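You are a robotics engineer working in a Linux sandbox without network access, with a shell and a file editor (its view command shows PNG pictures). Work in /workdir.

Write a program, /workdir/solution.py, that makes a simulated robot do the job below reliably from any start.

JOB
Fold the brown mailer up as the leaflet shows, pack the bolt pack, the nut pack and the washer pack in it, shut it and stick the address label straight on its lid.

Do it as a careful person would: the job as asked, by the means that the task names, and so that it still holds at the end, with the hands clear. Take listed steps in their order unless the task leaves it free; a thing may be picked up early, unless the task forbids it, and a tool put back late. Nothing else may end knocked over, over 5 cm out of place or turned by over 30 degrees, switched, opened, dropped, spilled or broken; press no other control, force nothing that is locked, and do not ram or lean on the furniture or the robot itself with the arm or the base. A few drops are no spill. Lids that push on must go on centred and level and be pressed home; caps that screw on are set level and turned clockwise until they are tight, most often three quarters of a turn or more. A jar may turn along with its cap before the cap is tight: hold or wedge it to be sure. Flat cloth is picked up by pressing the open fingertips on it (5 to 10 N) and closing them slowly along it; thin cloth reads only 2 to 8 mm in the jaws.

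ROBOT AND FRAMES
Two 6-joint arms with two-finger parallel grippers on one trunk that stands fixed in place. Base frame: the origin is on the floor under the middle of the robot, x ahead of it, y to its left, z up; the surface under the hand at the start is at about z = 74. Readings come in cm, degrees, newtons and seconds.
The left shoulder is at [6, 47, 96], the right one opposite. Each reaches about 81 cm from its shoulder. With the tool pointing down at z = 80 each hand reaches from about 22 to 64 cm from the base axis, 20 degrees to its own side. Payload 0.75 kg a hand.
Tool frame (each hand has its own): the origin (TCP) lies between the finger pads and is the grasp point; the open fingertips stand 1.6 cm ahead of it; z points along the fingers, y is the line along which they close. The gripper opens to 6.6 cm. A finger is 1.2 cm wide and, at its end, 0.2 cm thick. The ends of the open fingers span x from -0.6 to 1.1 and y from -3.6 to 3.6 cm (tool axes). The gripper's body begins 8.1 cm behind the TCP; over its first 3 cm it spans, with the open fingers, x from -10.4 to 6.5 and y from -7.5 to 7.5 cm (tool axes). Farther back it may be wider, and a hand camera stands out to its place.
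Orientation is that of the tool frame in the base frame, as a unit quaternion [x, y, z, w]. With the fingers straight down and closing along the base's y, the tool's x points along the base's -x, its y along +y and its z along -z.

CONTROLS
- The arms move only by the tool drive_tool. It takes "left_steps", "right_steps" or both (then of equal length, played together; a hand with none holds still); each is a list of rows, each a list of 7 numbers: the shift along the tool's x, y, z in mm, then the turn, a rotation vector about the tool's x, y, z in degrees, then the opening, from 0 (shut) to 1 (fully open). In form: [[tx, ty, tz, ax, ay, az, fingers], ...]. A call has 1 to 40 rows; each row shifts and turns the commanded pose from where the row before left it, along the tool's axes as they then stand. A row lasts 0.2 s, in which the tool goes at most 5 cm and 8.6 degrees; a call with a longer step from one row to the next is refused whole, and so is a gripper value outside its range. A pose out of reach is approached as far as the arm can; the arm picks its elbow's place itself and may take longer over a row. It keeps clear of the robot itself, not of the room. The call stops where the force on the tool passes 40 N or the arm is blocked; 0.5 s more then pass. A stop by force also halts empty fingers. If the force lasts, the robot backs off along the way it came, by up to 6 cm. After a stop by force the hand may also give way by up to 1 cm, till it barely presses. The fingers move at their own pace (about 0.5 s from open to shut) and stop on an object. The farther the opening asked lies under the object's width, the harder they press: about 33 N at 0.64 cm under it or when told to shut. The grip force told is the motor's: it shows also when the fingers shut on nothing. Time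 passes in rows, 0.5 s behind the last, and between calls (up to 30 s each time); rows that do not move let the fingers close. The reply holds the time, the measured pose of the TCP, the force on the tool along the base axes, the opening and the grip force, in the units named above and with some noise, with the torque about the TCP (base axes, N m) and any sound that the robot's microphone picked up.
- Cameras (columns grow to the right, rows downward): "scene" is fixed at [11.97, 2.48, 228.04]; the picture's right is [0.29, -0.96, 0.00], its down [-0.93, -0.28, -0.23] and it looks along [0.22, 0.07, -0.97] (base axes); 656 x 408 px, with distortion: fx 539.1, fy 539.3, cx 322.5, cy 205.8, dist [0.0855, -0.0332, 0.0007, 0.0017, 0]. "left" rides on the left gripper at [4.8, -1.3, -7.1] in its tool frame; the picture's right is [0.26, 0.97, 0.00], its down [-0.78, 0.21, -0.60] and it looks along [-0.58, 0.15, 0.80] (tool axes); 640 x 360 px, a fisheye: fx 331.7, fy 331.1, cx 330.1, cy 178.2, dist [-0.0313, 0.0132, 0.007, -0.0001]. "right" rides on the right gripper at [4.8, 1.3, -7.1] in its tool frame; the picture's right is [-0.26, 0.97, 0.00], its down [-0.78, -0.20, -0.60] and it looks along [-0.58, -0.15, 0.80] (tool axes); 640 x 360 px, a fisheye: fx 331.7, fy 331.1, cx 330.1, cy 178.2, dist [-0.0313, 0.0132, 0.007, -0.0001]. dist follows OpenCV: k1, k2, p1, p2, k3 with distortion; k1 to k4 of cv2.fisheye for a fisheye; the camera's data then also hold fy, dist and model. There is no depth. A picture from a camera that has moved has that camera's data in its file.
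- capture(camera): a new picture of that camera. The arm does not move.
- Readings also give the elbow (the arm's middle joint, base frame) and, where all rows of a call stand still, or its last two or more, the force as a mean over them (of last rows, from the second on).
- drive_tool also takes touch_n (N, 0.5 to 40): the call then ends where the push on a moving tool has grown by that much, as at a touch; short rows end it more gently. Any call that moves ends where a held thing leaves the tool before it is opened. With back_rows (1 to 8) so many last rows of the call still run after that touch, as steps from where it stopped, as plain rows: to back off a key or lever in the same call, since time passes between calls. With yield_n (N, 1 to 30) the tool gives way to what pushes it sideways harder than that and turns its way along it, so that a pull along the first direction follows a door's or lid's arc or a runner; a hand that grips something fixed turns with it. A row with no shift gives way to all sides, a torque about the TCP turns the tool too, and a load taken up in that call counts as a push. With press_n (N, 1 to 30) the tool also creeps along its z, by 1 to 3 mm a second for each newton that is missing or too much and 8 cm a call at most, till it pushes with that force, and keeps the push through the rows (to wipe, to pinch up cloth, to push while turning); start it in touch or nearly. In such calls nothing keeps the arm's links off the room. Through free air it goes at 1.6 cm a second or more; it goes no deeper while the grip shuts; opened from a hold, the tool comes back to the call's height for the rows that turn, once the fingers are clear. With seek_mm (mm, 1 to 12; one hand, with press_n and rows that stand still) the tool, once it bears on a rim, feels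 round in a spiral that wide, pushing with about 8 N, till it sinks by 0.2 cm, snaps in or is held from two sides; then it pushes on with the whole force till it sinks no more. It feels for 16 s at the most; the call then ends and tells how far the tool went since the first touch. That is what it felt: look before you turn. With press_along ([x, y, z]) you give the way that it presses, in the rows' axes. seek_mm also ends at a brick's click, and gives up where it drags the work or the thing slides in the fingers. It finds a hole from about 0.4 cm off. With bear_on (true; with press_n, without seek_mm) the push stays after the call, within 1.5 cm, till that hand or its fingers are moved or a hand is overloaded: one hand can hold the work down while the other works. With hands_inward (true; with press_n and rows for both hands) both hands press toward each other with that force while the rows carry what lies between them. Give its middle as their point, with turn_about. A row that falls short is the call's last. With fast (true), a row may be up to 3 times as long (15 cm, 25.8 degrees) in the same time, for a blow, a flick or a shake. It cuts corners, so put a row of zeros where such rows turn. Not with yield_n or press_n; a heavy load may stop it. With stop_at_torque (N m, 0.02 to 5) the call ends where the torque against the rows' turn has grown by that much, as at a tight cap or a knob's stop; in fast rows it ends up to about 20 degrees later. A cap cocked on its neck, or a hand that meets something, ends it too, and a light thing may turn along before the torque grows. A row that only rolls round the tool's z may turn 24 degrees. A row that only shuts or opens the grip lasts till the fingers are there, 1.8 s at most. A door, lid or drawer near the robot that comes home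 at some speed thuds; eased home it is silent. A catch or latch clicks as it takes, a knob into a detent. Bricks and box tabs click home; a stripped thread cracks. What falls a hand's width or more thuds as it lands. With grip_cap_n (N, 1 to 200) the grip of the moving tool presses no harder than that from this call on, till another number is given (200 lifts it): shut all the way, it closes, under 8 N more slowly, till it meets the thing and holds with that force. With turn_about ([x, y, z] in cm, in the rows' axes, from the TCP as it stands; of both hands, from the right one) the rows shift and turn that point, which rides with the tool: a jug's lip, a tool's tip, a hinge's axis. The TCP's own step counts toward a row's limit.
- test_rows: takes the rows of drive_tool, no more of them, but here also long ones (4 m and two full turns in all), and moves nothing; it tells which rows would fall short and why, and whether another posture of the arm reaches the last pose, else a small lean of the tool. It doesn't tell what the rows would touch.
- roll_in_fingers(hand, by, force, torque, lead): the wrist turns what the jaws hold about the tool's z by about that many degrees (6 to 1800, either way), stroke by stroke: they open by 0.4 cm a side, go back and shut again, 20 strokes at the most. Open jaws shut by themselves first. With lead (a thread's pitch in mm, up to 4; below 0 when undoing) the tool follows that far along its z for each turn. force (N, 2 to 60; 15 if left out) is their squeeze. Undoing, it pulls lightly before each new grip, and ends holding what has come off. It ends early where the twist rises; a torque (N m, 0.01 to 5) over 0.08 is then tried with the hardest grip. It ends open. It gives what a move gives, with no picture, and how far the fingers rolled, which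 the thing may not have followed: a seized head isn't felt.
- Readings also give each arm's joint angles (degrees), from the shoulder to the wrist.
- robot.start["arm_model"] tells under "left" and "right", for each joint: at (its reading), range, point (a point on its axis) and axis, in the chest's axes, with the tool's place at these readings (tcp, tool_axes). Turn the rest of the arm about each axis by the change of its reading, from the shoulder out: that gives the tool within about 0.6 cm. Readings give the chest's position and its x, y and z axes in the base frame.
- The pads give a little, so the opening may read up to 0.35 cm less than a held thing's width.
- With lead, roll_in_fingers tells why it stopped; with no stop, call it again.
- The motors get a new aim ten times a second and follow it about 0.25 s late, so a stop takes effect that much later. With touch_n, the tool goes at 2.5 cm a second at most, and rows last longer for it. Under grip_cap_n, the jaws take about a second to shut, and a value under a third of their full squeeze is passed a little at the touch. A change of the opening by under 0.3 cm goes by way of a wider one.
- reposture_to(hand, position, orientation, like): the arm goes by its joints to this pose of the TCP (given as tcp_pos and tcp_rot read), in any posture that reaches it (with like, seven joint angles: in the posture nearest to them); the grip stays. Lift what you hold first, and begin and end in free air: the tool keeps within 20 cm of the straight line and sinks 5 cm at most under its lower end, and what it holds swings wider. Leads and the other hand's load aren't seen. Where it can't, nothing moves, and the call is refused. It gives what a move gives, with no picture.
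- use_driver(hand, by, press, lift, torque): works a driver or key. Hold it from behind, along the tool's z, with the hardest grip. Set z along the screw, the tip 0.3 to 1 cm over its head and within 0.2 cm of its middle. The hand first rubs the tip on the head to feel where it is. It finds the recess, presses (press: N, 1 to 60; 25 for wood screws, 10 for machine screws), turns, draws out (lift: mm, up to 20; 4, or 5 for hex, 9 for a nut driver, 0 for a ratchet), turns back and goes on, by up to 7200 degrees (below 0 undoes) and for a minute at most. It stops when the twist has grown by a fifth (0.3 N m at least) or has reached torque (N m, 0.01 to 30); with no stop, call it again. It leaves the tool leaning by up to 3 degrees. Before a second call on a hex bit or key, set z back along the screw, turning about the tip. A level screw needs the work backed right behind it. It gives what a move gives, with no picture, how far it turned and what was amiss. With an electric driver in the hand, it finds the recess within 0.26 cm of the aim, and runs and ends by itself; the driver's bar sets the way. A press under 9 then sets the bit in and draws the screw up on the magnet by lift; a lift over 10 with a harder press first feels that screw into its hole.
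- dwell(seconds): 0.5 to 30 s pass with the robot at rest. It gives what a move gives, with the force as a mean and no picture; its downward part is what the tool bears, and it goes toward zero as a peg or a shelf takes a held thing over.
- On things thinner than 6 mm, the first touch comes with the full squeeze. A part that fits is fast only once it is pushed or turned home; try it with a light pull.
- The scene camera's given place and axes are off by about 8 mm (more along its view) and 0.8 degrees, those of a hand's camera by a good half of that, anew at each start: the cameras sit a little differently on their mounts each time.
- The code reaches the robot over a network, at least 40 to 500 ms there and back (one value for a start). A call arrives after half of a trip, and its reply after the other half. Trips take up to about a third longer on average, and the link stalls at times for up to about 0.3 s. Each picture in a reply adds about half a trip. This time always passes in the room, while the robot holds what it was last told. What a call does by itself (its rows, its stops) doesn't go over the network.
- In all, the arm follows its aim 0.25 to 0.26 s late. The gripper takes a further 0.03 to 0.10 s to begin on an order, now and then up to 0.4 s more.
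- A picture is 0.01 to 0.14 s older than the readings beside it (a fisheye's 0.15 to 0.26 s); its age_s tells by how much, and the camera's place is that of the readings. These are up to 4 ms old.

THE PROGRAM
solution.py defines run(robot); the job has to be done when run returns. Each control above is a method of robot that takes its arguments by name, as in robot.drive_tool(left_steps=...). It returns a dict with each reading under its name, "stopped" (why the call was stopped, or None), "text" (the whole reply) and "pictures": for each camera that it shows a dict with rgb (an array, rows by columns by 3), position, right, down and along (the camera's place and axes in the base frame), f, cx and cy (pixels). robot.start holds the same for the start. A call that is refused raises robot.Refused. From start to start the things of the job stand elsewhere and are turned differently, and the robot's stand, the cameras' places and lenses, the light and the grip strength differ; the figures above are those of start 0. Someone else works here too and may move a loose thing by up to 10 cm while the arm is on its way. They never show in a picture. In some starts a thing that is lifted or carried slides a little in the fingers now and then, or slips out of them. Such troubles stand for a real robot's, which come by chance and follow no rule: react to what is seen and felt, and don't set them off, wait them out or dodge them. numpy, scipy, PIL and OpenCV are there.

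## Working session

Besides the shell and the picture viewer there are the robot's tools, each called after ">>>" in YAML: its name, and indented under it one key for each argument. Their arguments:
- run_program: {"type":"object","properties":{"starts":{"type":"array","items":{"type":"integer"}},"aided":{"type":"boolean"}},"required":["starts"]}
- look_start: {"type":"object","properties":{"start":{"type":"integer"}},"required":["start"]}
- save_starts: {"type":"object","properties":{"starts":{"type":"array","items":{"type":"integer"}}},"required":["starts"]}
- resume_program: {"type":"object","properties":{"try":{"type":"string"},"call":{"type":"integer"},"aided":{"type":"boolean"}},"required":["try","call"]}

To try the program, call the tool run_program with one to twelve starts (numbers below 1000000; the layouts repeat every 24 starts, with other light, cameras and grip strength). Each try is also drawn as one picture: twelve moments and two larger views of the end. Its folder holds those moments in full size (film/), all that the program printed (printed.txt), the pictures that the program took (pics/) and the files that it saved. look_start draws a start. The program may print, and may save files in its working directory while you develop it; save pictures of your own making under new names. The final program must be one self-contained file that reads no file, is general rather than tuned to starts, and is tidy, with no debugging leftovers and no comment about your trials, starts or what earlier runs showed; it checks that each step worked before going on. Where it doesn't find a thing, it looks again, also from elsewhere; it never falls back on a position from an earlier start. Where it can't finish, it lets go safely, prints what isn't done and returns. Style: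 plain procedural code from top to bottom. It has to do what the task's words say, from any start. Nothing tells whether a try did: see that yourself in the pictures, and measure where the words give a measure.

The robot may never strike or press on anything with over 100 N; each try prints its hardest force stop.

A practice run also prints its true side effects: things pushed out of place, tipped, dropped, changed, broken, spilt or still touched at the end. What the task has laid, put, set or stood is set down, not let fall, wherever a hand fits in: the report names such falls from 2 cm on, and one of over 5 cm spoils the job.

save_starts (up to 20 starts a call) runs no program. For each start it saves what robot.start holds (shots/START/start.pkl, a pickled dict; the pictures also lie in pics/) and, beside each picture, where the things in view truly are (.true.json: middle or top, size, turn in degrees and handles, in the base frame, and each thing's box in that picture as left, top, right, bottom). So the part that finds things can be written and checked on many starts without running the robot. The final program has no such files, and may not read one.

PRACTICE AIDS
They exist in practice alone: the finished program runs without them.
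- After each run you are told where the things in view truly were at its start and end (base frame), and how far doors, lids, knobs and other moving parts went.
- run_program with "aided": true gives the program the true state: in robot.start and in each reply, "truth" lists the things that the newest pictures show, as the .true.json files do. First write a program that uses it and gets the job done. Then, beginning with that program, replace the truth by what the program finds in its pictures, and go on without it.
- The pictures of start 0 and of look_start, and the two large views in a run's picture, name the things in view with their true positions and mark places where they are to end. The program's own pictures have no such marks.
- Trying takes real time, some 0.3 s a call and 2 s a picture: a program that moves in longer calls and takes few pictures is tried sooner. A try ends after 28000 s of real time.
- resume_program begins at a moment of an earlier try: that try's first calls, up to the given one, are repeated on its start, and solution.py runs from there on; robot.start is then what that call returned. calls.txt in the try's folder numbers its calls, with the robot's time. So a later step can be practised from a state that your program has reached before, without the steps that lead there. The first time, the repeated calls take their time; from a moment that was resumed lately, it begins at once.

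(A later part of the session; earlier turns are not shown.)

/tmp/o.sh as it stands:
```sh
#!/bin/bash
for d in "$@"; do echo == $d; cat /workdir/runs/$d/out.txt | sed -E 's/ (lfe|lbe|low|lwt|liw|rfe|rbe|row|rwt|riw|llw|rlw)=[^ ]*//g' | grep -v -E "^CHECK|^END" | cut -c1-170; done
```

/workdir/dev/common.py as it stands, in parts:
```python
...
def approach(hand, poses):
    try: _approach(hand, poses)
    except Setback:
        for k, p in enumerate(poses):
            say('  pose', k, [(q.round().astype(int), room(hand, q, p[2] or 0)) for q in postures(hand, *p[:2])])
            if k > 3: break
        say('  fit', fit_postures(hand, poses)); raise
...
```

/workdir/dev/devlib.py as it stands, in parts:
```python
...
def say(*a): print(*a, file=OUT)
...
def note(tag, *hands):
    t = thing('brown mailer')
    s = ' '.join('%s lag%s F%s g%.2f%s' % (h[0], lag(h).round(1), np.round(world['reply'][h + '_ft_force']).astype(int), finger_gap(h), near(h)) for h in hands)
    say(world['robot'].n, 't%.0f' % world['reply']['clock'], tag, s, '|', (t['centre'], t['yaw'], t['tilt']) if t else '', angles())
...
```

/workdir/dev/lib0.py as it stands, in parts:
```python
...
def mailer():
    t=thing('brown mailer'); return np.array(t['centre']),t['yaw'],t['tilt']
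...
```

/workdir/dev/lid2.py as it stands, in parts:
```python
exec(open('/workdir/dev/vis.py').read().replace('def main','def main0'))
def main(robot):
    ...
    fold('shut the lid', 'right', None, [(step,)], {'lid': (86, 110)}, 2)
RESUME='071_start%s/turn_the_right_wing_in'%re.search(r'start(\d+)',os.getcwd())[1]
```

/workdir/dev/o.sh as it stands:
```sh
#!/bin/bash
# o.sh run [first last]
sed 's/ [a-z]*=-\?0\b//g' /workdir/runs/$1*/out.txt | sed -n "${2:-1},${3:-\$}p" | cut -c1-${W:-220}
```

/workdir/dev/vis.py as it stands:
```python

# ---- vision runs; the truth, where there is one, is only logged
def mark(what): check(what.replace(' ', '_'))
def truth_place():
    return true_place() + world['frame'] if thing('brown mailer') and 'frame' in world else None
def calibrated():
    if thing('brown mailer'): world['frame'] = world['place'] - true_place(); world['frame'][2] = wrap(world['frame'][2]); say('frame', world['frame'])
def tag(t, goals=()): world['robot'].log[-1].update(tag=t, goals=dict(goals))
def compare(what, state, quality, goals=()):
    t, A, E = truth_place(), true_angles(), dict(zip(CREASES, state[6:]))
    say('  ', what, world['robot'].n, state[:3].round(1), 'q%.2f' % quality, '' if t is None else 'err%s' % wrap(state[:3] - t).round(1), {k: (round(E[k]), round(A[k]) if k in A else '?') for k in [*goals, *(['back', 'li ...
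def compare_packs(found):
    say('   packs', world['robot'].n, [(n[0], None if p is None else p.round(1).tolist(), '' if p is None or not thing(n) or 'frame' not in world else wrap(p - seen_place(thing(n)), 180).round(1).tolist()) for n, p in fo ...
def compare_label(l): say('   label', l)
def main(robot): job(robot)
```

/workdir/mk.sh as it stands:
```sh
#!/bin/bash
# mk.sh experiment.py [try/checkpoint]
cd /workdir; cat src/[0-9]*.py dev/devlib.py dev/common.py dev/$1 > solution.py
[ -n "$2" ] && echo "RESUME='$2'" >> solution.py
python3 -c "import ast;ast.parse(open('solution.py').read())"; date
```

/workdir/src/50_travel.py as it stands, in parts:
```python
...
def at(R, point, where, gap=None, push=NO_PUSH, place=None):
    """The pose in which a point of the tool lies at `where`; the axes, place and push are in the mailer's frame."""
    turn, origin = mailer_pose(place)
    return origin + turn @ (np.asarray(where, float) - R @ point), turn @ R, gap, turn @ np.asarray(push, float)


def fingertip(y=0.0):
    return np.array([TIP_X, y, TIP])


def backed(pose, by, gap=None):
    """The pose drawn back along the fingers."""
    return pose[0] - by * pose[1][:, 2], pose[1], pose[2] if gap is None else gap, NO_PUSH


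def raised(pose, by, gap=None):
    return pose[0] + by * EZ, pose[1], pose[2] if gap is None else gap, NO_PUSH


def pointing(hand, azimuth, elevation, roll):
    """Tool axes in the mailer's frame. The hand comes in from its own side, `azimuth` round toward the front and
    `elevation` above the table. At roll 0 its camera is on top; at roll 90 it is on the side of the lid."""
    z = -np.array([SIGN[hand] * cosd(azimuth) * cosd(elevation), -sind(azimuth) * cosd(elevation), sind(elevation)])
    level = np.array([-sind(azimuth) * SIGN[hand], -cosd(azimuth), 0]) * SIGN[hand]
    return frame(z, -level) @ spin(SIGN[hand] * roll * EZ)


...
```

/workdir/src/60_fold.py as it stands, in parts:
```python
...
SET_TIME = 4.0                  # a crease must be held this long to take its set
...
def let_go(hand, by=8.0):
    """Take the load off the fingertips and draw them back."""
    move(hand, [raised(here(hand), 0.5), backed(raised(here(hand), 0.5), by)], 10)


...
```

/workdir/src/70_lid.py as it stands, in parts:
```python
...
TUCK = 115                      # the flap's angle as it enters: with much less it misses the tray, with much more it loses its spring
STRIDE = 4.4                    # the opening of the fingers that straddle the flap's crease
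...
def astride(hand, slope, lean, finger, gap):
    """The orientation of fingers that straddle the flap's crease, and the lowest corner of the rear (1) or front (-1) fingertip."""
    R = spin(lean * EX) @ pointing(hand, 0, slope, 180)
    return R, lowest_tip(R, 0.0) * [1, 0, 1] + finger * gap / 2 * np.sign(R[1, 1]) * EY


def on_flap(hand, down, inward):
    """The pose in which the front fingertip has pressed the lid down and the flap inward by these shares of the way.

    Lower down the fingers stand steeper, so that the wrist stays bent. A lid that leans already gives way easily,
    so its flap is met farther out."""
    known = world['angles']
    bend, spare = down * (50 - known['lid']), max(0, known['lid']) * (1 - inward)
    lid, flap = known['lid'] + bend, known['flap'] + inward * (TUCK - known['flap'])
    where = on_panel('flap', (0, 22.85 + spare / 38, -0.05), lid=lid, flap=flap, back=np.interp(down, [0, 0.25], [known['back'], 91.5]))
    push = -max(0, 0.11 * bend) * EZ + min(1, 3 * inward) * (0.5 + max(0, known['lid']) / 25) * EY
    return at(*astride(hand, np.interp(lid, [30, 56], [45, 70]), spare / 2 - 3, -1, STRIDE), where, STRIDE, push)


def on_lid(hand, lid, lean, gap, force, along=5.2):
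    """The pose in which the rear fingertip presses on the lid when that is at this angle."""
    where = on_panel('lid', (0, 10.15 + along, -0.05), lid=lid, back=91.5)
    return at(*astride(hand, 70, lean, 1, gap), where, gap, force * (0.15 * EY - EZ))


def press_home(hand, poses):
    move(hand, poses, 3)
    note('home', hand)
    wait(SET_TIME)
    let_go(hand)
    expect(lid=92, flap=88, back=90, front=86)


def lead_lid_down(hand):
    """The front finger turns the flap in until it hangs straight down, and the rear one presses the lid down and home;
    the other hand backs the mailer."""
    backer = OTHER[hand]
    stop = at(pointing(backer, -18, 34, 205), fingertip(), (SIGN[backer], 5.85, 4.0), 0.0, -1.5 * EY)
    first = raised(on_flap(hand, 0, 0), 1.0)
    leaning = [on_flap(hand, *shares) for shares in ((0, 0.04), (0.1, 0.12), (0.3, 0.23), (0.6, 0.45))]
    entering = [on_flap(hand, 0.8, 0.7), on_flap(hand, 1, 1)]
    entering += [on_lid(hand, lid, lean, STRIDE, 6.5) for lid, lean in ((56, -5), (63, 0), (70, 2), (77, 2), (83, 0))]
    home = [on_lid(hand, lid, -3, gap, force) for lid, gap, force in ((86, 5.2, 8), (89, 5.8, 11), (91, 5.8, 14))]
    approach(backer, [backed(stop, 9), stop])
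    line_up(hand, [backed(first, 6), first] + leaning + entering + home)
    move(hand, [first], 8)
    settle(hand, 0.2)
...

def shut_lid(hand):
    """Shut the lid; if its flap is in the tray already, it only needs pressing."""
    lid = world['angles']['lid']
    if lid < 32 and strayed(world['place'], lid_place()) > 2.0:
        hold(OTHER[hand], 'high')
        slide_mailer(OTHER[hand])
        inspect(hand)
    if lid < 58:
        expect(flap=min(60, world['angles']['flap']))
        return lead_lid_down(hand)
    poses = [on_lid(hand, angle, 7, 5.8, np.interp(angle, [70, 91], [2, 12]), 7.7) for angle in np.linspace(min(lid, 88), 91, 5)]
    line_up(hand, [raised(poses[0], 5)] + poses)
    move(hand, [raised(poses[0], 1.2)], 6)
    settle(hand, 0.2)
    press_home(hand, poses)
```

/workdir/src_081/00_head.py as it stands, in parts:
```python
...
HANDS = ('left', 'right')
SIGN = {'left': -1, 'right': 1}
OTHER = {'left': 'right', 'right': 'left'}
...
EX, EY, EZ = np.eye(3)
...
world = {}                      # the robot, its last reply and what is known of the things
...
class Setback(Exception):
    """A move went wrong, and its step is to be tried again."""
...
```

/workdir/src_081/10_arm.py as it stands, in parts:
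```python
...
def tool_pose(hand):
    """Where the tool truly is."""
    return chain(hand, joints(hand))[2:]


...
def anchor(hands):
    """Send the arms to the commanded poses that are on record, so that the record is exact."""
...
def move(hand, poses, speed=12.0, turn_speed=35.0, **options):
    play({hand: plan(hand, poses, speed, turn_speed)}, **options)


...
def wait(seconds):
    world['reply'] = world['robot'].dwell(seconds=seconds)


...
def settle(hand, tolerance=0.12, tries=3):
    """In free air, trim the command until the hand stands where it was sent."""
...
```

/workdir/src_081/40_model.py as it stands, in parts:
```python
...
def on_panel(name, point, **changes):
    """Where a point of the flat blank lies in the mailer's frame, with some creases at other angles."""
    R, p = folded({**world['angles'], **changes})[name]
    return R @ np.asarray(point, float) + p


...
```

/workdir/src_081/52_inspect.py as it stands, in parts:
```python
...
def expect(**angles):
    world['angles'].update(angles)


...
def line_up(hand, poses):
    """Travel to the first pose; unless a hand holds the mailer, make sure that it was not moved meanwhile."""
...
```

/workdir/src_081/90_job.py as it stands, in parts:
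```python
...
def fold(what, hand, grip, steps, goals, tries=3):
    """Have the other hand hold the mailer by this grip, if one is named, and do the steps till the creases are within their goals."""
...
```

>>> resume_program:
  try: "071_start107"
  call: 465
  aided: true

```text
start 107: the program ran to its end; ended at 1000 s after 77 calls; force stops 0; side effects: none; picture: runs/087_start107/film.png
truly, at the start (base frame, cm): brown mailer middle [30.1, 2.2, 74.1], turned -82.0 degrees; bolt pack middle [46.0, 26.0, 75.0], turned 56.0 degrees; brown mailer inside top [30.5, 2.3, 74.3], turned -82.0 degrees; nut pack middle [60.7, 34.5, 74.9], turned 49.0 degrees; washer pack middle [49.6, 16.9, 74.9], turned -40.0 degrees; address label middle [43.7, -35.5, 81.5], turned -99.0 degrees; brown mailer right back ear middle [39.0, -7.1, 74.1], turned to 0.0 degrees (shut 90.0, open 0.0); brown mailer right outer wall middle [31.7, -8.8, 74.1], turned to -0.0 degrees (shut 90.0, open 0.0); brown mailer right wall top middle [32.1, -11.6, 74.1], turned to -0.0 degrees (shut 90.0, open 0.0); brown mailer back wall middle [37.7, 3.3, 74.1], turned to -0.0 degrees (shut 90.0, open 0.0); brown mailer right inner wall middle [32.5, -14.3, 74.1], turned to 0.0 degrees (shut 90.0, open 0.0); brown mailer right lid wing middle [46.5, -4.7, 74.1], turned to 0.0 degrees (shut 90.0, open 0.0); brown mailer right front ear middle [24.1, -9.2, 74.1], turned to -0.0 degrees (shut 90.0, open 0.0); brown mailer lid middle [45.1, 4.4, 74.1], turned to -0.0 degrees (shut 90.0, open 0.0); brown mailer front wall middle [22.5, 1.1, 74.1], turned to 0.0 degrees (shut 90.0, open 0.0); brown mailer left back ear middle [36.0, 13.7, 74.1], turned to 0.0 degrees (shut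 90.0, open 0.0)
truly, at the end (base frame, cm): brown mailer middle [41.8, 1.5, 74.1], turned -88.0 degrees; address label middle [43.7, -35.5, 81.5], turned -99.0 degrees; brown mailer left wall top middle [41.6, 9.8, 79.1], turned to 94.1 degrees (shut 90.0, open 0.0); brown mailer left lid wing middle [41.5, 8.8, 77.4], turned to 95.7 degrees (shut 90.0, open 0.0); brown mailer left outer wall middle [41.6, 10.1, 76.7], turned to 89.5 degrees (shut 90.0, open 0.0); brown mailer left inner wall middle [41.6, 9.4, 76.7], turned to 85.0 degrees (shut 90.0, open 0.0); brown mailer back wall middle [46.9, 1.6, 76.7], turned to 91.5 degrees (shut 90.0, open 0.0); brown mailer lid middle [41.8, 1.5, 79.2], turned to 88.2 degrees (shut 90.0, open 0.0); brown mailer right wall top middle [42.1, -6.8, 79.1], turned to 94.5 degrees (shut 90.0, open 0.0); brown mailer right lid wing middle [41.9, -5.8, 77.4], turned to 96.5 degrees (shut 90.0, open 0.0); brown mailer right outer wall middle [42.1, -7.1, 76.7], turned to 89.5 degrees (shut 90.0, open 0.0); brown mailer right inner wall middle [42.0, -6.4, 76.7], turned to 84.7 degrees (shut 90.0, open 0.0); brown mailer tuck flap middle [36.9, 1.3, 77.0], turned to 91.3 degrees (shut 90.0, open 0.0); brown mailer front wall middle [36.6, 1.3, 76.6], turned to 88.8 degrees (shut 90.0, open 0.0); leaflet middle [69.3, -14.0, 87.3], turned -95.0 degrees; label feeder middle [48.2, -36.2, 77.7], turned -99.0 degrees
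truly, parts that move: brown mailer right back ear turns from 90 (shut) to 0 (open) degrees: 0 at the start, 0 to 0 on the way, 0 at the end; brown mailer right outer wall turns from 90 (shut) to 0 (open) degrees: -0 at the start, -0 to 89.5 on the way, 89.5 at the end; brown mailer right wall top turns from 90 (shut) to 0 (open) degrees: -0 at the start, -0 to 94.6 on the way, 94.5 at the end; brown mailer back wall turns from 90 (shut) to 0 (open) degrees: -0 at the start, -0 to 91.6 on the way, 91.5 at the end; brown mailer right inner wall turns from 90 (shut) to 0 (open) degrees: 0 at the start, 0 to 84.7 on the way, 84.7 at the end; brown mailer right lid wing turns from 90 (shut) to 0 (open) degrees: 0 at the start, 0 to 96.7 on the way, 96.5 at the end; brown mailer right front ear turns from 90 (shut) to 0 (open) degrees: -0 at the start, -0 to 89.4 on the way, 89.4 at the end; brown mailer lid turns from 90 (shut) to 0 (open) degrees: -0 at the start, -0.8 to 91.2 on the way, 88.2 at the end
```

```bash
cd /workdir; /tmp/o.sh $(ls runs|tail -1)
```

```text
== 087_start107
   line 476 [ 43.1   1.7 -88.8] q0.49 err[-0.2 -0.2  0.1] {'back': (85, 85), 'lid': (0, -1)}
   inspect 481 [ 43.1   1.9 -90.3] q0.93 err[-0.1 -0.  -1.4] {'back': (86, 85), 'lid': (0, -1)}
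   line 487 [ 43.2   1.7 -89.1] q0.90 err[-0.  -0.3 -0.3] {'back': (86, 85), 'lid': (0, -1)}
490 t912 lid r lag[ 0.6 -0.2 -0. ] F[10  7  1] g4.44 | ([43.7, 2.1, 74.1], -89.0, 0) fw=90 bw=92 l=19 tf=101
491 t915 backed l lag[-0.   0.1  0.4] F[-12   8   5] g0.00 BODY lid 0.3 | ([43.6, 2.1, 74.1], -89.0, 0) bw=92 l=20 tf=101
492 t917 tucked r lag[ 0.3 -0.1 -0.1] F[-9 -8  6] g4.44 l lag[-0.   0.   0.3] F[-9  7  4] g0.00 | ([43.6, 2.1, 74.1], -89.0, 0) fw=90 bw=92 l=34 tf=107
493 t918 tucked r lag[ 0.6 -0.1  0.1] F[-7 -7  6] g4.48 l lag[-0.  -0.   0.3] F[-9  7  4] g0.00 | ([43.6, 2.1, 74.1], -89.0, 0) fw=90 bw=92 l=44 tf=122
494 t919 tucked r lag[ 0.8 -0.2  0.1] F[-7 -8  7] g4.48 l lag[-0.  -0.   0.3] F[-8  6  4] g0.00 | ([43.6, 2.1, 74.1], -89.0, 0) fw=90 bw=92 l=46 tf=128
   >> 495 ['stopped in row 2 (right hand): the held thing left the tool; the commanded pose is now the measured one']
497 t923 tucked r lag[ 0.8 -0.2  0.4] F[6 7 4] g4.48 l lag[-0.4 -0.4  0.1] F[-14   8   5] g0.00 | ([43.1, 2.1, 74.1], -89.0, 0) fw=90 bw=92 l=46 tf=132
498 t924 tucked r lag[ 1.  -0.2  0.7] F[8 7 6] g4.51 l lag[-0.4 -0.4  0.1] F[-13   9   5] g0.00 | ([43.1, 2.1, 74.1], -89.0, 0) fw=90 bw=92 l=50 tf=134
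499 t926 tucked r lag[ 1.1 -0.2  1. ] F[-2 -4 15] g4.51 l lag[-0.4 -0.4  0.1] F[-12   7   3] g0.00 | ([43.1, 2.1, 74.1], -89.0, 0) fw=90 bw=92 l=53 tf=137
500 t927 tucked r lag[ 1.3 -0.1  1.5] F[ -7 -11  18] g4.55 l lag[-0.4 -0.5  0.1] F[-11   7   3] g0.00 | ([43.1, 2.1, 74.2], -89.0, 0) fw=90 bw=92 l=52 tf=137
501 t929 home r lag[ 1.5 -0.1  1. ] F[ 6  5 22] g6.47 | ([43.0, 2.1, 74.1], -90.0, 0) fw=90 bw=92 l=65 tf=123
   inspect 512 [ 41.7   1.5 -89. ] q0.90 err[-0.2  0.1  0. ] {'lid': (35, 36), 'back': (92, 92)}
   inspect 515 [ 41.7   1.3 -89.1] q0.92 err[-0.2 -0.1 -0.2] {'lid': (34, 36), 'back': (93, 92)}
NOT DONE shut the lid
   line 520 [ 42.    1.3 -89.5] q0.70 err[ 0.2 -0.1 -0.6] {'back': (93, 92), 'lid': (34, 36)}
523 t970 lid r lag[ 0.5 -0.1  0.1] F[-8 -8  2] g4.40 | ([42.3, 1.6, 74.1], -89.0, 0) fw=90 bw=92 l=40 tf=91
524 t973 backed l lag[0.2 0.1 0.3] F[-9  9  5] g0.00 | ([42.3, 1.5, 74.1], -89.0, 0) fw=90 bw=92 l=40 tf=92
525 t974 tucked r lag[0.2 0.1 0.2] F[-10  -8   2] g4.44 l lag[0.2 0.  0.3] F[-11   9   5] g0.00 | ([42.3, 1.5, 74.1], -89.0, 0) fw=90 bw=92 l=45 tf=99
526 t976 tucked r lag[0.3 0.1 0.3] F[-10  -7   4] g4.40 l lag[0.2 0.  0.3] F[-10   7   4] g0.00 | ([42.3, 1.5, 74.1], -89.0, 0) fw=90 bw=92 l=47 tf=116
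527 t977 tucked r lag[ 0.   0.1 -0.1] F[-10 -10   7] g4.44 l lag[ 0.2 -0.   0.3] F[-8  7  4] g0.00 | ([42.3, 1.5, 74.1], -89.0, 0) fw=90 bw=92 l=56 tf=118
528 t978 tucked r lag[0.1 0.1 0. ] F[6 9 4] g4.48 l lag[ 0.2 -0.   0.3] F[-8  7  5] g0.00 | ([42.3, 1.5, 74.1], -89.0, 0) fw=90 bw=92 l=61 tf=118
529 t979 tucked r lag[0.2 0.1 0.3] F[4 7 6] g4.48 l lag[ 0.2 -0.   0.3] F[-8  7  3] g0.00 | ([42.3, 1.5, 74.1], -89.0, 0) fw=90 bw=92 l=64 tf=118
530 t980 tucked r lag[0.2 0.1 0.5] F[-2  0 14] g4.62 l lag[ 0.2 -0.   0.3] F[-6  6  4] g0.00 | ([42.3, 1.5, 74.1], -89.0, 0) fw=90 bw=92 l=69 tf=115
531 t982 tucked r lag[0.2 0.2 0.9] F[-11 -12  15] g4.70 l lag[ 0.2 -0.   0.3] F[-6  6  3] g0.00 | ([42.3, 1.6, 74.1], -90.0, 0) fw=90 bw=92 l=71 tf=111
532 t983 home r lag[ 0.5 -0.1 -0.2] F[ 2  4 16] g5.74 | ([42.1, 1.5, 74.1], -90.0, 0) fw=89 bw=92 l=91 tf=88
   inspect 542 [ 41.4   1.5 -88.3] q0.98 err[-0.   0.2 -0.2] {'lid': (87, 88), 'back': (91, 92)}
542 t1000 DONE shut the lid  | ([41.8, 1.5, 74.1], -88.0, 0) bw=92 l=88
```

```bash
cd /workdir; python3 - <<'E'
p='src/70_lid.py'; s=open(p).read()
a=s.index('def on_flap('); b=s.index('def shut_lid')
s=s[:a]+'''def on_flap(hand, down, inward):
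    """The pose in which the front fingertip has pressed the lid down and the flap inward by these shares of the way.

    Lower down the fingers stand steeper, so that the wrist stays bent. A lid that leans already gives way easily,
    so its flap is met farther out."""
    known = world['angles']
    bend, spare = down * (50 - known['lid']), max(0, known['lid']) * (1 - inward)
    lid, flap = known['lid'] + bend, known['flap'] + inward * (TUCK - known['flap'])
    where = on_panel('flap', (0, 22.85 + spare / 38, -0.05), lid=lid, flap=flap, back=np.interp(down, [0, 0.25], [known['back'], 91.5]))
    return at(*astride(hand, np.interp(lid, [30, 56], [45, 70]), spare / 2 - 3, -1, STRIDE), where, STRIDE, -max(0, 0.11 * bend) * EZ)


def on_lid(hand, lid, lean, gap, force, along=5.35):
    """The pose in which the rear fingertip presses on the lid when that is at this angle."""
    where = on_panel('lid', (0, 10.15 + along, -0.05), lid=lid, back=91.5)
    return at(*astride(hand, 70, lean, 1, gap), where, gap, -force * EZ)


def steer(hand, pose, trim):
    """Go to a pose under load, with the command shifted by trim. Returns the trim for the next pose and how far too high the hand is."""
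    move(hand, [(pose[0] + trim, *pose[1:])], 3)
    miss = tool_pose(hand)[0] - pose[0]
    say('   miss', miss, trim)
    note('steered', hand, OTHER[hand])
    return np.clip(trim - 0.7 * miss, -1.2, 1.2), miss[2]


def press_home(hand, poses):
    move(hand, poses, 3)
    note('home', hand)
    wait(SET_TIME)
    let_go(hand)
    expect(lid=92, flap=88, back=90, front=86)


def lead_lid_down(hand):
    """The front finger turns the flap in until it hangs straight down, and the rear one presses the lid down and home;
    the other hand backs the mailer. The fingers lean with the lid, so that the flap cannot be bent too far."""
    backer = OTHER[hand]
    stop = at(pointing(backer, -18, 34, 205), fingertip(), (SIGN[backer], 6.15, 4.0), 0.0)
    first = raised(on_flap(hand, 0, 0), 1.0)
    leaning = [on_flap(hand, *shares) for shares in ((0, 0.04), (0.1, 0.12), (0.3, 0.23), (0.45, 0.34), (0.6, 0.45))]
    turning = [on_flap(hand, *shares) for shares in ((0.75, 0.62), (0.88, 0.8), (1, 1))]
    home = [on_lid(hand, lid, -3, 6.2, force) for lid, force in ((87, 8), (89, 11), (91, 14))]
    approach(backer, [backed(stop, 9), stop])
    line_up(hand, [backed(first, 6), first] + leaning + turning + [on_lid(hand, 56, -5, STRIDE, 0)] + home)
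    move(hand, [first], 8)
    settle(hand, 0.2)
    move(hand, leaning[:2], 3)
    trim = np.zeros(3)
    for pose in leaning[2:]:
        trim, high = steer(hand, pose, trim)
    if high > 1.0:
        raise Setback('the lid does not follow')
    move(backer, [stop], 6)
    for pose in turning:
        trim, high = steer(hand, pose, trim)
    for lid, gap in ((56, STRIDE), (62, STRIDE), (68, STRIDE), (74, STRIDE), (79, STRIDE + 0.5), (84, STRIDE + 1.0)):
        trim, high = steer(hand, on_lid(hand, lid, np.clip(lid - 62 - 14 * high, -5, 2), gap, 6.5), trim)
    press_home(hand, home)
    move(backer, [backed(stop, 9)], 8)


'''+s[b:]
open(p,'w').write(s)
E
cat > dev/lid3.py <<'E'
exec(open('/workdir/dev/vis.py').read().replace('def main','def main0'))
def main(robot):
    global on_lid, on_flap
    world['clicked']=False; world['locked']=set(world['locked'])
    anchor(HANDS)
    gl,gf=on_lid,on_flap
    off=lambda p:(p[0]+ERR*EX,*p[1:])
    on_lid=lambda *a:off(gl(*a)); on_flap=lambda *a:off(gf(*a))
    fold('shut the lid', 'right', None, [(shut_lid,)], {'lid': (86, 110)}, 2)
ERR=0.6
RESUME='071_start%s/turn_the_right_wing_in'%re.search(r'start(\d+)',os.getcwd())[1]
E
./mk.sh lid3.py
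```

```text
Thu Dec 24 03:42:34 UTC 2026
```

>>> resume_program:
  try: "071_start107"
  call: 465
  aided: true

```text
start 107: the program ran to its end; ended at 940 s after 41 calls; force stops 0; side effects: none; picture: runs/088_start107/film.png
truly, at the start (base frame, cm): brown mailer middle [30.1, 2.2, 74.1], turned -82.0 degrees; bolt pack middle [46.0, 26.0, 75.0], turned 56.0 degrees; brown mailer inside top [30.5, 2.3, 74.3], turned -82.0 degrees; nut pack middle [60.7, 34.5, 74.9], turned 49.0 degrees; washer pack middle [49.6, 16.9, 74.9], turned -40.0 degrees; address label middle [43.7, -35.5, 81.5], turned -99.0 degrees; brown mailer right back ear middle [39.0, -7.1, 74.1], turned to 0.0 degrees (shut 90.0, open 0.0); brown mailer right outer wall middle [31.7, -8.8, 74.1], turned to -0.0 degrees (shut 90.0, open 0.0); brown mailer right wall top middle [32.1, -11.6, 74.1], turned to -0.0 degrees (shut 90.0, open 0.0); brown mailer back wall middle [37.7, 3.3, 74.1], turned to -0.0 degrees (shut 90.0, open 0.0); brown mailer right inner wall middle [32.5, -14.3, 74.1], turned to 0.0 degrees (shut 90.0, open 0.0); brown mailer right lid wing middle [46.5, -4.7, 74.1], turned to 0.0 degrees (shut 90.0, open 0.0); brown mailer right front ear middle [24.1, -9.2, 74.1], turned to -0.0 degrees (shut 90.0, open 0.0); brown mailer lid middle [45.1, 4.4, 74.1], turned to -0.0 degrees (shut 90.0, open 0.0); brown mailer front wall middle [22.5, 1.1, 74.1], turned to 0.0 degrees (shut 90.0, open 0.0); brown mailer left back ear middle [36.0, 13.7, 74.1], turned to 0.0 degrees (shut 90.0, open 0.0)
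truly, at the end (base frame, cm): brown mailer middle [43.5, 2.0, 74.1], turned -88.0 degrees; address label middle [43.7, -35.5, 81.5], turned -99.0 degrees; brown mailer left wall top middle [43.2, 10.2, 79.1], turned to 94.4 degrees (shut 90.0, open 0.0); brown mailer left lid wing middle [43.3, 9.2, 77.1], turned to 95.7 degrees (shut 90.0, open 0.0); brown mailer left outer wall middle [43.2, 10.6, 76.7], turned to 89.5 degrees (shut 90.0, open 0.0); brown mailer left inner wall middle [43.2, 9.9, 76.7], turned to 84.7 degrees (shut 90.0, open 0.0); brown mailer back wall middle [48.6, 2.1, 76.7], turned to 91.3 degrees (shut 90.0, open 0.0); brown mailer lid middle [43.5, 2.0, 78.9], turned to 91.4 degrees (shut 90.0, open 0.0); brown mailer right wall top middle [43.7, -6.3, 79.1], turned to 94.6 degrees (shut 90.0, open 0.0); brown mailer right lid wing middle [43.7, -5.3, 77.1], turned to 96.6 degrees (shut 90.0, open 0.0); brown mailer right outer wall middle [43.7, -6.6, 76.7], turned to 89.5 degrees (shut 90.0, open 0.0); brown mailer right inner wall middle [43.7, -5.9, 76.7], turned to 84.6 degrees (shut 90.0, open 0.0); brown mailer tuck flap middle [38.6, 1.8, 76.5], turned to 88.1 degrees (shut 90.0, open 0.0); brown mailer front wall middle [38.3, 1.8, 76.6], turned to 88.9 degrees (shut 90.0, open 0.0); leaflet middle [69.3, -14.0, 87.3], turned -95.0 degrees; label feeder middle [48.2, -36.2, 77.7], turned -99.0 degrees
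truly, parts that move: brown mailer right back ear turns from 90 (shut) to 0 (open) degrees: 0 at the start, 0 to 0 on the way, 0 at the end; brown mailer right outer wall turns from 90 (shut) to 0 (open) degrees: -0 at the start, -0 to 89.5 on the way, 89.5 at the end; brown mailer right wall top turns from 90 (shut) to 0 (open) degrees: -0 at the start, -0 to 94.6 on the way, 94.6 at the end; brown mailer back wall turns from 90 (shut) to 0 (open) degrees: -0 at the start, -0 to 91.6 on the way, 91.3 at the end; brown mailer right inner wall turns from 90 (shut) to 0 (open) degrees: 0 at the start, 0 to 84.6 on the way, 84.6 at the end; brown mailer right lid wing turns from 90 (shut) to 0 (open) degrees: 0 at the start, 0 to 96.7 on the way, 96.6 at the end; brown mailer right front ear turns from 90 (shut) to 0 (open) degrees: -0 at the start, -0 to -0 on the way, -0 at the end; brown mailer lid turns from 90 (shut) to 0 (open) degrees: -0 at the start, -0.8 to 91.4 on the way, 91.4 at the end
```

```bash
cd /workdir; /tmp/o.sh $(ls runs|tail -1) | sed -E 's/F\[[^]]*\]//g'; sed -i 's/ERR=0.6/ERR=-0.6/' dev/lid3.py; ./mk.sh lid3.py
```

```text
== 088_start107
   line 476 [ 43.1   1.6 -89. ] q0.79 err[-0.2 -0.4  0. ] {'back': (85, 85), 'lid': (0, -1)}
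   miss [ 0.26 -0.04  0.11] [0. 0. 0.]
482 t902 steered r lag[ 0.3 -0.   0.1]  g4.40 l lag[-0.1 -0.3  0.1]  g0.00 | ([43.7, 2.1, 74.1], -89.0, 0) bw=89 l=10 tf=84
   miss [0.1  0.04 0.21] [-0.18  0.03 -0.08]
483 t903 steered r lag[0.3 0.  0.3]  g4.40 l lag[-0.1 -0.3  0.1]  g0.00 | ([43.7, 2.1, 74.1], -89.0, 0) bw=92 l=11 tf=93
   miss [0.16 0.01 0.1 ] [-0.25  0.   -0.23]
484 t905 steered r lag[0.4 0.  0.3]  g4.44 l lag[-0.2 -0.2  0.1]  g0.00 | ([43.7, 2.1, 74.1], -89.0, 0) fw=90 bw=92 l=20 tf=98
   miss [-0.18  0.1  -0.11] [-0.36 -0.   -0.3 ]
486 t909 steered r lag[0.2 0.1 0.2]  g4.48 l lag[0.1 0.1 0.3]  g0.00 | ([43.7, 2.1, 74.1], -89.0, 0) fw=90 bw=92 l=32 tf=101
   miss [-0.21  0.13 -0.05] [-0.23 -0.07 -0.22]
487 t910 steered r lag[0.  0.2 0.2]  g4.40 l lag[0.2 0.1 0.3]  g0.00 | ([43.6, 2.1, 74.1], -89.0, 0) fw=90 bw=92 l=41 tf=110
   miss [-0.06  0.1   0.15] [-0.09 -0.16 -0.18]
488 t912 steered r lag[0.  0.3 0.3]  g4.48 l lag[0.2 0.1 0.3]  g0.00 | ([43.6, 2.1, 74.1], -89.0, 0) fw=90 bw=92 l=45 tf=119
   miss [0.07 0.11 0.13] [-0.05 -0.23 -0.29]
489 t913 steered r lag[0.1 0.3 0.4]  g4.48 l lag[0.2 0.1 0.3]  g0.00 | ([43.6, 2.1, 74.1], -89.0, 0) fw=90 bw=92 l=49 tf=122
   miss [-0.02  0.07  0.17] [-0.09 -0.3  -0.38]
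490 t914 steered r lag[0.1 0.4 0.5]  g4.48 l lag[0.2 0.1 0.3]  g0.00 | ([43.6, 2.1, 74.1], -89.0, 0) fw=90 bw=92 l=55 tf=121
   miss [-0.02  0.08  0.24] [-0.08 -0.35 -0.49]
491 t915 steered r lag[0.1 0.4 0.7]  g4.51 l lag[0.2 0.1 0.3]  g0.00 | ([43.6, 2.1, 74.1], -89.0, 0) fw=90 bw=92 l=61 tf=121
   miss [-0.05  0.07  0.33] [-0.07 -0.4  -0.66]
492 t916 steered r lag[0.  0.5 1. ]  g4.59 l lag[0.2 0.1 0.3]  g0.00 | ([43.6, 2.1, 74.1], -89.0, 0) fw=90 bw=92 l=66 tf=120
   miss [-0.18  0.03 -0.39] [-0.03 -0.46 -0.89]
493 t918 steered r lag[-0.1  0.5  0.5]  g5.18 l lag[0.1 0.  0.3]  g0.00 | ([43.7, 2.1, 74.1], -89.0, 0) fw=90 bw=92 l=80 tf=100
   miss [-0.05 -0.17 -0.6 ] [ 0.09 -0.48 -0.62]
494 t920 steered r lag[-0.1  0.3  0. ]  g5.44 l lag[0.2 0.  0.3]  g0.00 | ([43.5, 1.9, 74.1], -88.0, 0) fw=89 bw=92 l=89 tf=90
495 t921 home r lag[ 0.1 -0.2 -0.2]  g6.07 | ([43.5, 1.9, 74.1], -88.0, 0) fw=89 bw=92 l=91 tf=88
   inspect 506 [ 42.8   1.9 -88. ] q0.97 err[-0.3  0.1  0.1] {'lid': (91, 91), 'back': (91, 91)}
506 t940 DONE shut the lid  | ([43.5, 2.0, 74.1], -88.0, 0) bw=91 l=91
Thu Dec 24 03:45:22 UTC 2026
```

>>> resume_program:
  try: "071_start107"
  call: 465
  aided: true

```text
start 107: the program ran to its end; ended at 1009 s after 88 calls; force stops 0; side effects: none; picture: runs/089_start107/film.png
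truly, at the start (base frame, cm): brown mailer middle [30.1, 2.2, 74.1], turned -82.0 degrees; bolt pack middle [46.0, 26.0, 75.0], turned 56.0 degrees; brown mailer inside top [30.5, 2.3, 74.3], turned -82.0 degrees; nut pack middle [60.7, 34.5, 74.9], turned 49.0 degrees; washer pack middle [49.6, 16.9, 74.9], turned -40.0 degrees; address label middle [43.7, -35.5, 81.5], turned -99.0 degrees; brown mailer right back ear middle [39.0, -7.1, 74.1], turned to 0.0 degrees (shut 90.0, open 0.0); brown mailer right outer wall middle [31.7, -8.8, 74.1], turned to -0.0 degrees (shut 90.0, open 0.0); brown mailer right wall top middle [32.1, -11.6, 74.1], turned to -0.0 degrees (shut 90.0, open 0.0); brown mailer back wall middle [37.7, 3.3, 74.1], turned to -0.0 degrees (shut 90.0, open 0.0); brown mailer right inner wall middle [32.5, -14.3, 74.1], turned to 0.0 degrees (shut 90.0, open 0.0); brown mailer right lid wing middle [46.5, -4.7, 74.1], turned to 0.0 degrees (shut 90.0, open 0.0); brown mailer right front ear middle [24.1, -9.2, 74.1], turned to -0.0 degrees (shut 90.0, open 0.0); brown mailer lid middle [45.1, 4.4, 74.1], turned to -0.0 degrees (shut 90.0, open 0.0); brown mailer front wall middle [22.5, 1.1, 74.1], turned to 0.0 degrees (shut 90.0, open 0.0); brown mailer left back ear middle [36.0, 13.7, 74.1], turned to 0.0 degrees (shut 90.0, open 0.0)
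truly, at the end (base frame, cm): brown mailer middle [43.9, 1.7, 74.1], turned -85.0 degrees; address label middle [43.7, -35.5, 81.5], turned -99.0 degrees; brown mailer left lid wing middle [43.1, 8.9, 80.7], turned to 95.7 degrees (shut 90.0, open 0.0); brown mailer left wall top middle [43.2, 9.9, 79.1], turned to 94.2 degrees (shut 90.0, open 0.0); brown mailer left outer wall middle [43.2, 10.2, 76.7], turned to 89.5 degrees (shut 90.0, open 0.0); brown mailer lid middle [44.9, 1.7, 82.1], turned to 52.9 degrees (shut 90.0, open 0.0); brown mailer back wall middle [49.0, 2.1, 76.7], turned to 91.5 degrees (shut 90.0, open 0.0); brown mailer tuck flap middle [38.8, 1.2, 84.4], turned to 51.0 degrees (shut 90.0, open 0.0); brown mailer right lid wing middle [44.4, -5.6, 80.7], turned to 96.5 degrees (shut 90.0, open 0.0); brown mailer right wall top middle [44.6, -6.6, 79.1], turned to 94.6 degrees (shut 90.0, open 0.0); brown mailer front wall middle [38.8, 1.2, 76.6], turned to 91.5 degrees (shut 90.0, open 0.0); brown mailer right inner wall middle [44.6, -6.2, 76.7], turned to 84.6 degrees (shut 90.0, open 0.0); brown mailer right outer wall middle [44.7, -6.9, 76.7], turned to 89.5 degrees (shut 90.0, open 0.0); leaflet middle [69.3, -14.0, 87.3], turned -95.0 degrees; label feeder middle [48.2, -36.2, 77.7], turned -99.0 degrees
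truly, parts that move: brown mailer right back ear turns from 90 (shut) to 0 (open) degrees: 0 at the start, 0 to 0 on the way, 0 at the end; brown mailer right outer wall turns from 90 (shut) to 0 (open) degrees: -0 at the start, -0 to 89.5 on the way, 89.5 at the end; brown mailer right wall top turns from 90 (shut) to 0 (open) degrees: -0 at the start, -0 to 94.6 on the way, 94.6 at the end; brown mailer back wall turns from 90 (shut) to 0 (open) degrees: -0 at the start, -0 to 91.6 on the way, 91.5 at the end; brown mailer right inner wall turns from 90 (shut) to 0 (open) degrees: 0 at the start, 0 to 84.6 on the way, 84.6 at the end; brown mailer right lid wing turns from 90 (shut) to 0 (open) degrees: 0 at the start, 0 to 96.7 on the way, 96.5 at the end; brown mailer right front ear turns from 90 (shut) to 0 (open) degrees: -0 at the start, -0 to 89.4 on the way, 89.4 at the end; brown mailer lid turns from 90 (shut) to 0 (open) degrees: -0 at the start, -0.8 to 86.7 on the way, 52.9 at the end
```

```bash
cd /workdir; /tmp/o.sh $(ls runs|tail -1) | sed -E 's/F\[[^]]*\]//g'; cat dev/final.py
```

```text
== 089_start107
   line 476 [ 43.1   1.7 -88.9] q0.47 err[-0.1 -0.2 -0. ] {'back': (85, 85), 'lid': (0, -1)}
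   inspect 481 [ 43.    1.9 -89.5] q0.94 err[-0.2 -0.  -0.7] {'back': (85, 85), 'lid': (0, -1)}
   miss [ 0.24 -0.13 -0.35] [0. 0. 0.]
488 t909 steered r lag[ 0.2 -0.1 -0.3]  g4.40 l lag[-0.1 -0.3  0.1]  g0.00 | ([43.7, 2.1, 74.1], -89.0, 0) bw=91 l=9 tf=87
   miss [ 0.3  -0.2   0.04] [-0.17  0.09  0.24]
489 t910 steered r lag[ 0.5 -0.3 -0.2]  g4.44 l lag[-0.1 -0.3  0.1]  g0.00 | ([43.7, 2.1, 74.1], -89.0, 0) bw=92 l=17 tf=85
   miss [ 0.05 -0.09 -0.11] [-0.38  0.23  0.22]
490 t912 steered r lag[ 0.4 -0.3 -0.3]  g4.44 l lag[-0.1 -0.3  0.1]  g0.00 | ([43.7, 2.1, 74.1], -89.0, 0) bw=92 l=28 tf=84
   miss [-0.2   0.02 -0.19] [-0.42  0.29  0.29]
492 t915 steered r lag[ 0.2 -0.3 -0.5]  g4.44 l lag[0.  0.1 0.3]  g0.00 | ([43.6, 2.1, 74.1], -89.0, 0) fw=90 bw=92 l=40 tf=82
   miss [-0.34  0.15 -0.13] [-0.28  0.28  0.43]
493 t916 steered r lag[-0.1 -0.1 -0.6]  g4.44 l lag[0.  0.  0.3]  g0.00 | ([43.6, 2.1, 74.1], -89.0, 0) fw=90 bw=92 l=50 tf=82
   miss [-0.55  0.29 -0.09] [-0.04  0.17  0.52]
494 t918 steered r lag[-0.5  0.1 -0.6]  g4.44 l lag[0.  0.  0.3]  g0.00 | ([43.7, 2.1, 74.1], -89.0, 0) fw=90 bw=92 l=58 tf=82
   miss [-0.41  0.31 -0.06] [ 0.35 -0.03  0.58]
495 t919 steered r lag[-0.8  0.3 -0.6]  g4.44 l lag[0.  0.  0.3]  g0.00 | ([43.7, 2.1, 74.1], -89.0, 0) fw=90 bw=92 l=61 tf=80
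   miss [-0.29  0.1  -0.44] [ 0.63 -0.25  0.63]
496 t920 steered r lag[-0.9  0.4 -1.1]  g4.44 l lag[0.1 0.  0.3]  g0.00 | ([43.8, 2.0, 74.1], -88.0, 0) fw=90 bw=92 l=70 tf=76
   miss [-0.09  0.01 -0.13] [ 0.84 -0.32  0.94]
497 t921 steered r lag[-0.9  0.3 -1.1]  g4.44 l lag[ 0.1 -0.   0.4]  g0.00 | ([43.8, 2.0, 74.1], -88.0, 0) fw=90 bw=92 l=72 tf=76
   miss [ 0.   -0.08 -0.05] [ 0.9  -0.33  1.03]
498 t922 steered r lag[-0.9  0.3 -1.1]  g4.40 l lag[ 0.1 -0.   0.4]  g0.00 | ([43.8, 2.0, 74.1], -88.0, 0) fw=90 bw=92 l=76 tf=71
   miss [ 0.29 -0.15  0.08] [ 0.9  -0.27  1.06]
499 t923 steered r lag[-0.6  0.1 -1. ]  g4.92 l lag[ 0.1 -0.   0.4]  g0.00 | ([43.8, 2.0, 74.1], -88.0, 0) fw=90 bw=92 l=78 tf=64
   miss [ 0.52 -0.29  0.05] [ 0.7  -0.17  1.01]
500 t924 steered r lag[-0.2 -0.1 -1. ]  g5.44 l lag[ 0.1 -0.   0.4]  g0.00 | ([43.8, 2.0, 74.1], -88.0, 0) fw=90 bw=92 l=83 tf=63
501 t926 home r lag[ 0.6 -0.3  0.3]  g6.36 | ([43.8, 2.0, 74.1], -88.0, 0) fw=91 bw=92 l=86 tf=44
   inspect 512 [ 42.8   1.9 -87.9] q0.64 err[-0.4  0.1  0.9] {'lid': (51, 52), 'back': (92, 92)}
   inspect 515 [ 42.8   1.7 -88.1] q0.65 err[-0.3 -0.1  0.7] {'lid': (51, 52), 'back': (91, 92)}
   inspect 518 [ 42.8   1.7 -88.3] q0.73 err[-0.3 -0.1  0.5] {'lid': (53, 52), 'back': (91, 92)}
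NOT DONE shut the lid
   line 523 [ 43.    2.  -89.3] q1.00 err[-0.1  0.3 -0.5] {'back': (91, 92), 'lid': (53, 52)}
   miss [-0.13  0.25  0.14] [0. 0. 0.]
527 t970 steered r lag[-0.1  0.3  0.1]  g4.37 l lag[-0.   0.   0.1]  g0.00 | ([44.3, 2.0, 74.1], -88.0, 0) fw=92 bw=92 l=57 tf=52
   miss [-0.01  0.09  0.04] [ 0.09 -0.18 -0.09]
528 t971 steered r lag[-0.1  0.3  0.1]  g4.37 l lag[-0.  -0.   0.1]  g0.00 | ([44.9, 2.0, 74.1], -86.0, 0) fw=92 bw=92 l=60 tf=52
   miss [ 0.41 -0.33 -0.1 ] [ 0.1  -0.24 -0.12]
529 t972 steered r lag[ 0.3 -0.1  0. ]  g4.37 l lag[-0.  -0.   0.1]  g0.00 | ([44.9, 2.0, 74.1], -86.0, 0) fw=92 bw=92 l=60 tf=52
   miss [-0.12  0.03  0.12] [-0.19 -0.01 -0.05]
531 t975 steered r lag[0.1 0.  0.2]  g4.37 l lag[0.7 0.5 0.5]  g0.00 | ([44.5, 1.7, 74.1], -86.0, 0) fw=92 bw=92 l=60 tf=55
   miss [-0.17  0.09  0.01] [-0.1  -0.03 -0.13]
532 t976 steered r lag[-0.1  0.1  0.1]  g4.37 l lag[0.7 0.5 0.5]  g0.00 | ([44.5, 1.7, 74.1], -86.0, 0) fw=92 bw=92 l=61 tf=56
   miss [-0.24  0.22 -0.  ] [ 0.02 -0.09 -0.14]
533 t978 steered r lag[-0.3  0.3  0.1]  g4.40 l lag[0.7 0.5 0.5]  g0.00 | ([44.5, 1.7, 74.1], -86.0, 0) fw=92 bw=92 l=61 tf=61
   miss [ 0.22 -0.58 -1.2 ] [ 0.18 -0.24 -0.14]
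534 t979 steered r lag[ 0.  -0.3 -1.1]  g4.37 l lag[0.7 0.4 0.5]  g0.00 | ([44.5, 1.7, 74.1], -86.0, 0) fw=92 bw=92 l=73 tf=61
   miss [ 0.25 -0.56 -0.81] [0.03 0.16 0.7 ]
535 t980 steered r lag[ 0.2 -0.7 -1.5]  g4.40 l lag[0.6 0.3 0.5]  g0.00 | ([44.4, 1.7, 74.1], -86.0, 0) fw=92 bw=92 l=74 tf=61
   miss [ 0.39 -0.41 -0.26] [-0.15  0.56  1.2 ]
536 t981 steered r lag[ 0.5 -1.  -1.5]  g4.40 l lag[0.6 0.3 0.5]  g0.00 | ([44.4, 1.7, 74.1], -86.0, 0) fw=92 bw=92 l=74 tf=61
   miss [ 0.11 -0.13 -0.12] [-0.42  0.84  1.2 ]
537 t982 steered r lag[ 0.5 -1.  -1.3]  g4.40 l lag[0.5 0.2 0.5]  g0.00 | ([44.3, 1.7, 74.1], -86.0, 0) fw=92 bw=92 l=78 tf=61
   miss [-0.02  0.15  0.03] [-0.49  0.93  1.2 ]
538 t984 steered r lag[ 0.5 -0.8 -1.2]  g4.88 l lag[0.5 0.1 0.5]  g0.00 | ([44.2, 1.7, 74.1], -86.0, 0) fw=92 bw=92 l=81 tf=61
   miss [-0.02  0.08  0.02] [-0.48  0.83  1.18]
539 t985 steered r lag[ 0.5 -0.8 -1.2]  g5.40 l lag[0.5 0.1 0.5]  g0.00 | ([44.2, 1.7, 74.1], -86.0, 0) fw=92 bw=92 l=85 tf=61
540 t987 home r lag[0.1 0.1 0.3]  g6.10 | ([44.2, 1.7, 74.1], -86.0, 0) fw=92 bw=92 l=86 tf=42
   inspect 550 [ 43.4   1.6 -85. ] q0.72 err[-0.1  0.2 -0.1] {'lid': (52, 53), 'back': (91, 92)}
   inspect 553 [ 43.4   1.5 -84.9] q0.73 err[-0.  0.  0.] {'lid': (52, 53), 'back': (92, 92)}
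NOT DONE shut the lid
FAILED GiveUp('could not shut the lid') 
# build the final single file from src
import ast, glob, re, sys
DEBUG = {'note', 'say', 'mark', 'tag', 'compare', 'compare_packs', 'compare_label', 'calibrated'}
text = '\n\n\n'.join(open(f).read().strip('\n') for f in sorted(glob.glob('/workdir/src/[0-9]*.py'))) + '\n'
drop = set()
for node in ast.walk(ast.parse(text)):
    if isinstance(node, ast.Expr) and isinstance(node.value, ast.Call) and getattr(node.value.func, 'id', '') in DEBUG:
        drop |= set(range(node.lineno, node.end_lineno + 1))
text = '\n'.join(l for k, l in enumerate(text.split('\n'), 1) if k not in drop).replace('def job(robot)', 'def run(robot)')
text = re.sub(r'\n{4,}', '\n\n\n', text)
tree = ast.parse(text)
names = [n.id for n in ast.walk(tree) if isinstance(n, ast.Name) and isinstance(n.ctx, ast.Load)]
import builtins
stored = {n.id for n in ast.walk(tree) if isinstance(n, ast.Name) and isinstance(n.ctx, ast.Store)} | {n.name for n in ast.walk(tree) if isinstance(n, (ast.FunctionDef, ast.ClassDef, ast.ExceptHandler))} \
    | {a.arg for n in ast.walk(tree) if isinstance(n, ast.arguments) for a in n.args + [x for x in (n.vararg, n.kwarg) if x]} \
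    | {(a.asname or a.name) for n in ast.walk(tree) if isinstance(n, (ast.Import, ast.ImportFrom)) for a in n.names}
print('undefined', {n for n in names if n not in stored and not hasattr(builtins, n)})
print('unused', {n for n in stored if n and n not in names} - {'run', '_'})
for f in ast.walk(tree):
    if isinstance(f, ast.FunctionDef):
        load = {n.id for n in ast.walk(f) if isinstance(n, ast.Name) and isinstance(n.ctx, ast.Load)}
        st = {n.id for n in ast.walk(f) if isinstance(n, ast.Name) and isinstance(n.ctx, ast.Store)} | {a.arg for a in f.args.args}
        if st - load - {'_'}: print('unused in', f.name, st - load - {'_'})
defs = [n.name for n in tree.body if isinstance(n, ast.FunctionDef)]
print('twice', {d for d in defs if defs.count(d) > 1}, 'lines', text.count('\n'), 'longest', max(map(len, text.split('\n'))), 'over 140:', sum(len(l) > 140 for l in text.split('\n')))
open(sys.argv[1] if len(sys.argv) > 1 else '/workdir/solution.py', 'w').write(text)
```

```bash
cd /workdir; python3 - <<'E'
p='src/70_lid.py'; s=open(p).read()
s=s.replace("22.85 + spare / 38","22.85 + spare / 55")
s=s.replace("""    return at(*astride(hand, np.interp(lid, [30, 56], [45, 70]), spare / 2 - 3, -1, STRIDE), where, STRIDE, -max(0, 0.11 * bend) * EZ)""",
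"""    slope, lean = np.interp(lid, [30, 56], [45, 70]), max(-3, lid - 46) + spare / 3
    return at(*astride(hand, slope, lean, -1, STRIDE), where, STRIDE, max(0, 0.11 * bend) * (0.1 * EY - EZ))""")
s=s.replace("along=5.35)","along=5.15)").replace("where, gap, -force * EZ)","where, gap, force * (0.1 * EY - EZ))")
s=s.replace("""    for lid, gap in ((56, STRIDE), (62, STRIDE), (68, STRIDE), (74, STRIDE), (79, STRIDE + 0.5), (84, STRIDE + 1.0)):
        trim, high = steer(hand, on_lid(hand, lid, np.clip(lid - 62 - 14 * high, -5, 2), gap, 6.5), trim)
""","""    for lid, lean, wider in ((51, 4, 0), (56, 8, 0), (62, 14, 0), (68, 13, 0), (74, 8, 0), (79, 4, 0.5), (84, 0, 1)):
        trim, high = steer(hand, on_lid(hand, lid, max(-3, lean - 14 * max(0, high)), STRIDE + wider, 6), trim)
""")
s=s.replace("[on_lid(hand, 56, -5, STRIDE, 0)]","[on_lid(hand, 62, 14, STRIDE, 0)]")
s=s.replace("((0.75, 0.62), (0.88, 0.8), (1, 1))]","((0.73, 0.62), (0.85, 0.8), (0.95, 1))]")
s=s.replace("""    move(hand, [first], 8)
    settle(hand, 0.2)
    move(hand, leaning[:2], 3)
""","""    if world['angles']['lid'] > 25:
        move(backer, [stop], 6)
    move(hand, [first], 8)
    settle(hand, 0.2)
    move(hand, leaning[:2], 3)
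""")
s=s.replace("expect(flap=min(60, world['angles']['flap']))","expect(flap=min(63 - lid / 6, world['angles']['flap']))")
open(p,'w').write(s)
E
sed -i "s/(86, 110)}, 2)/(86, 110)}, 1)/" dev/lid3.py; ./mk.sh lid3.py;  (python3 dev/dry.py 0 1 2 4 6 8 > /tmp/dry1.txt 2>&1 &)
```

```text
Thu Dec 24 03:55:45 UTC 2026
```

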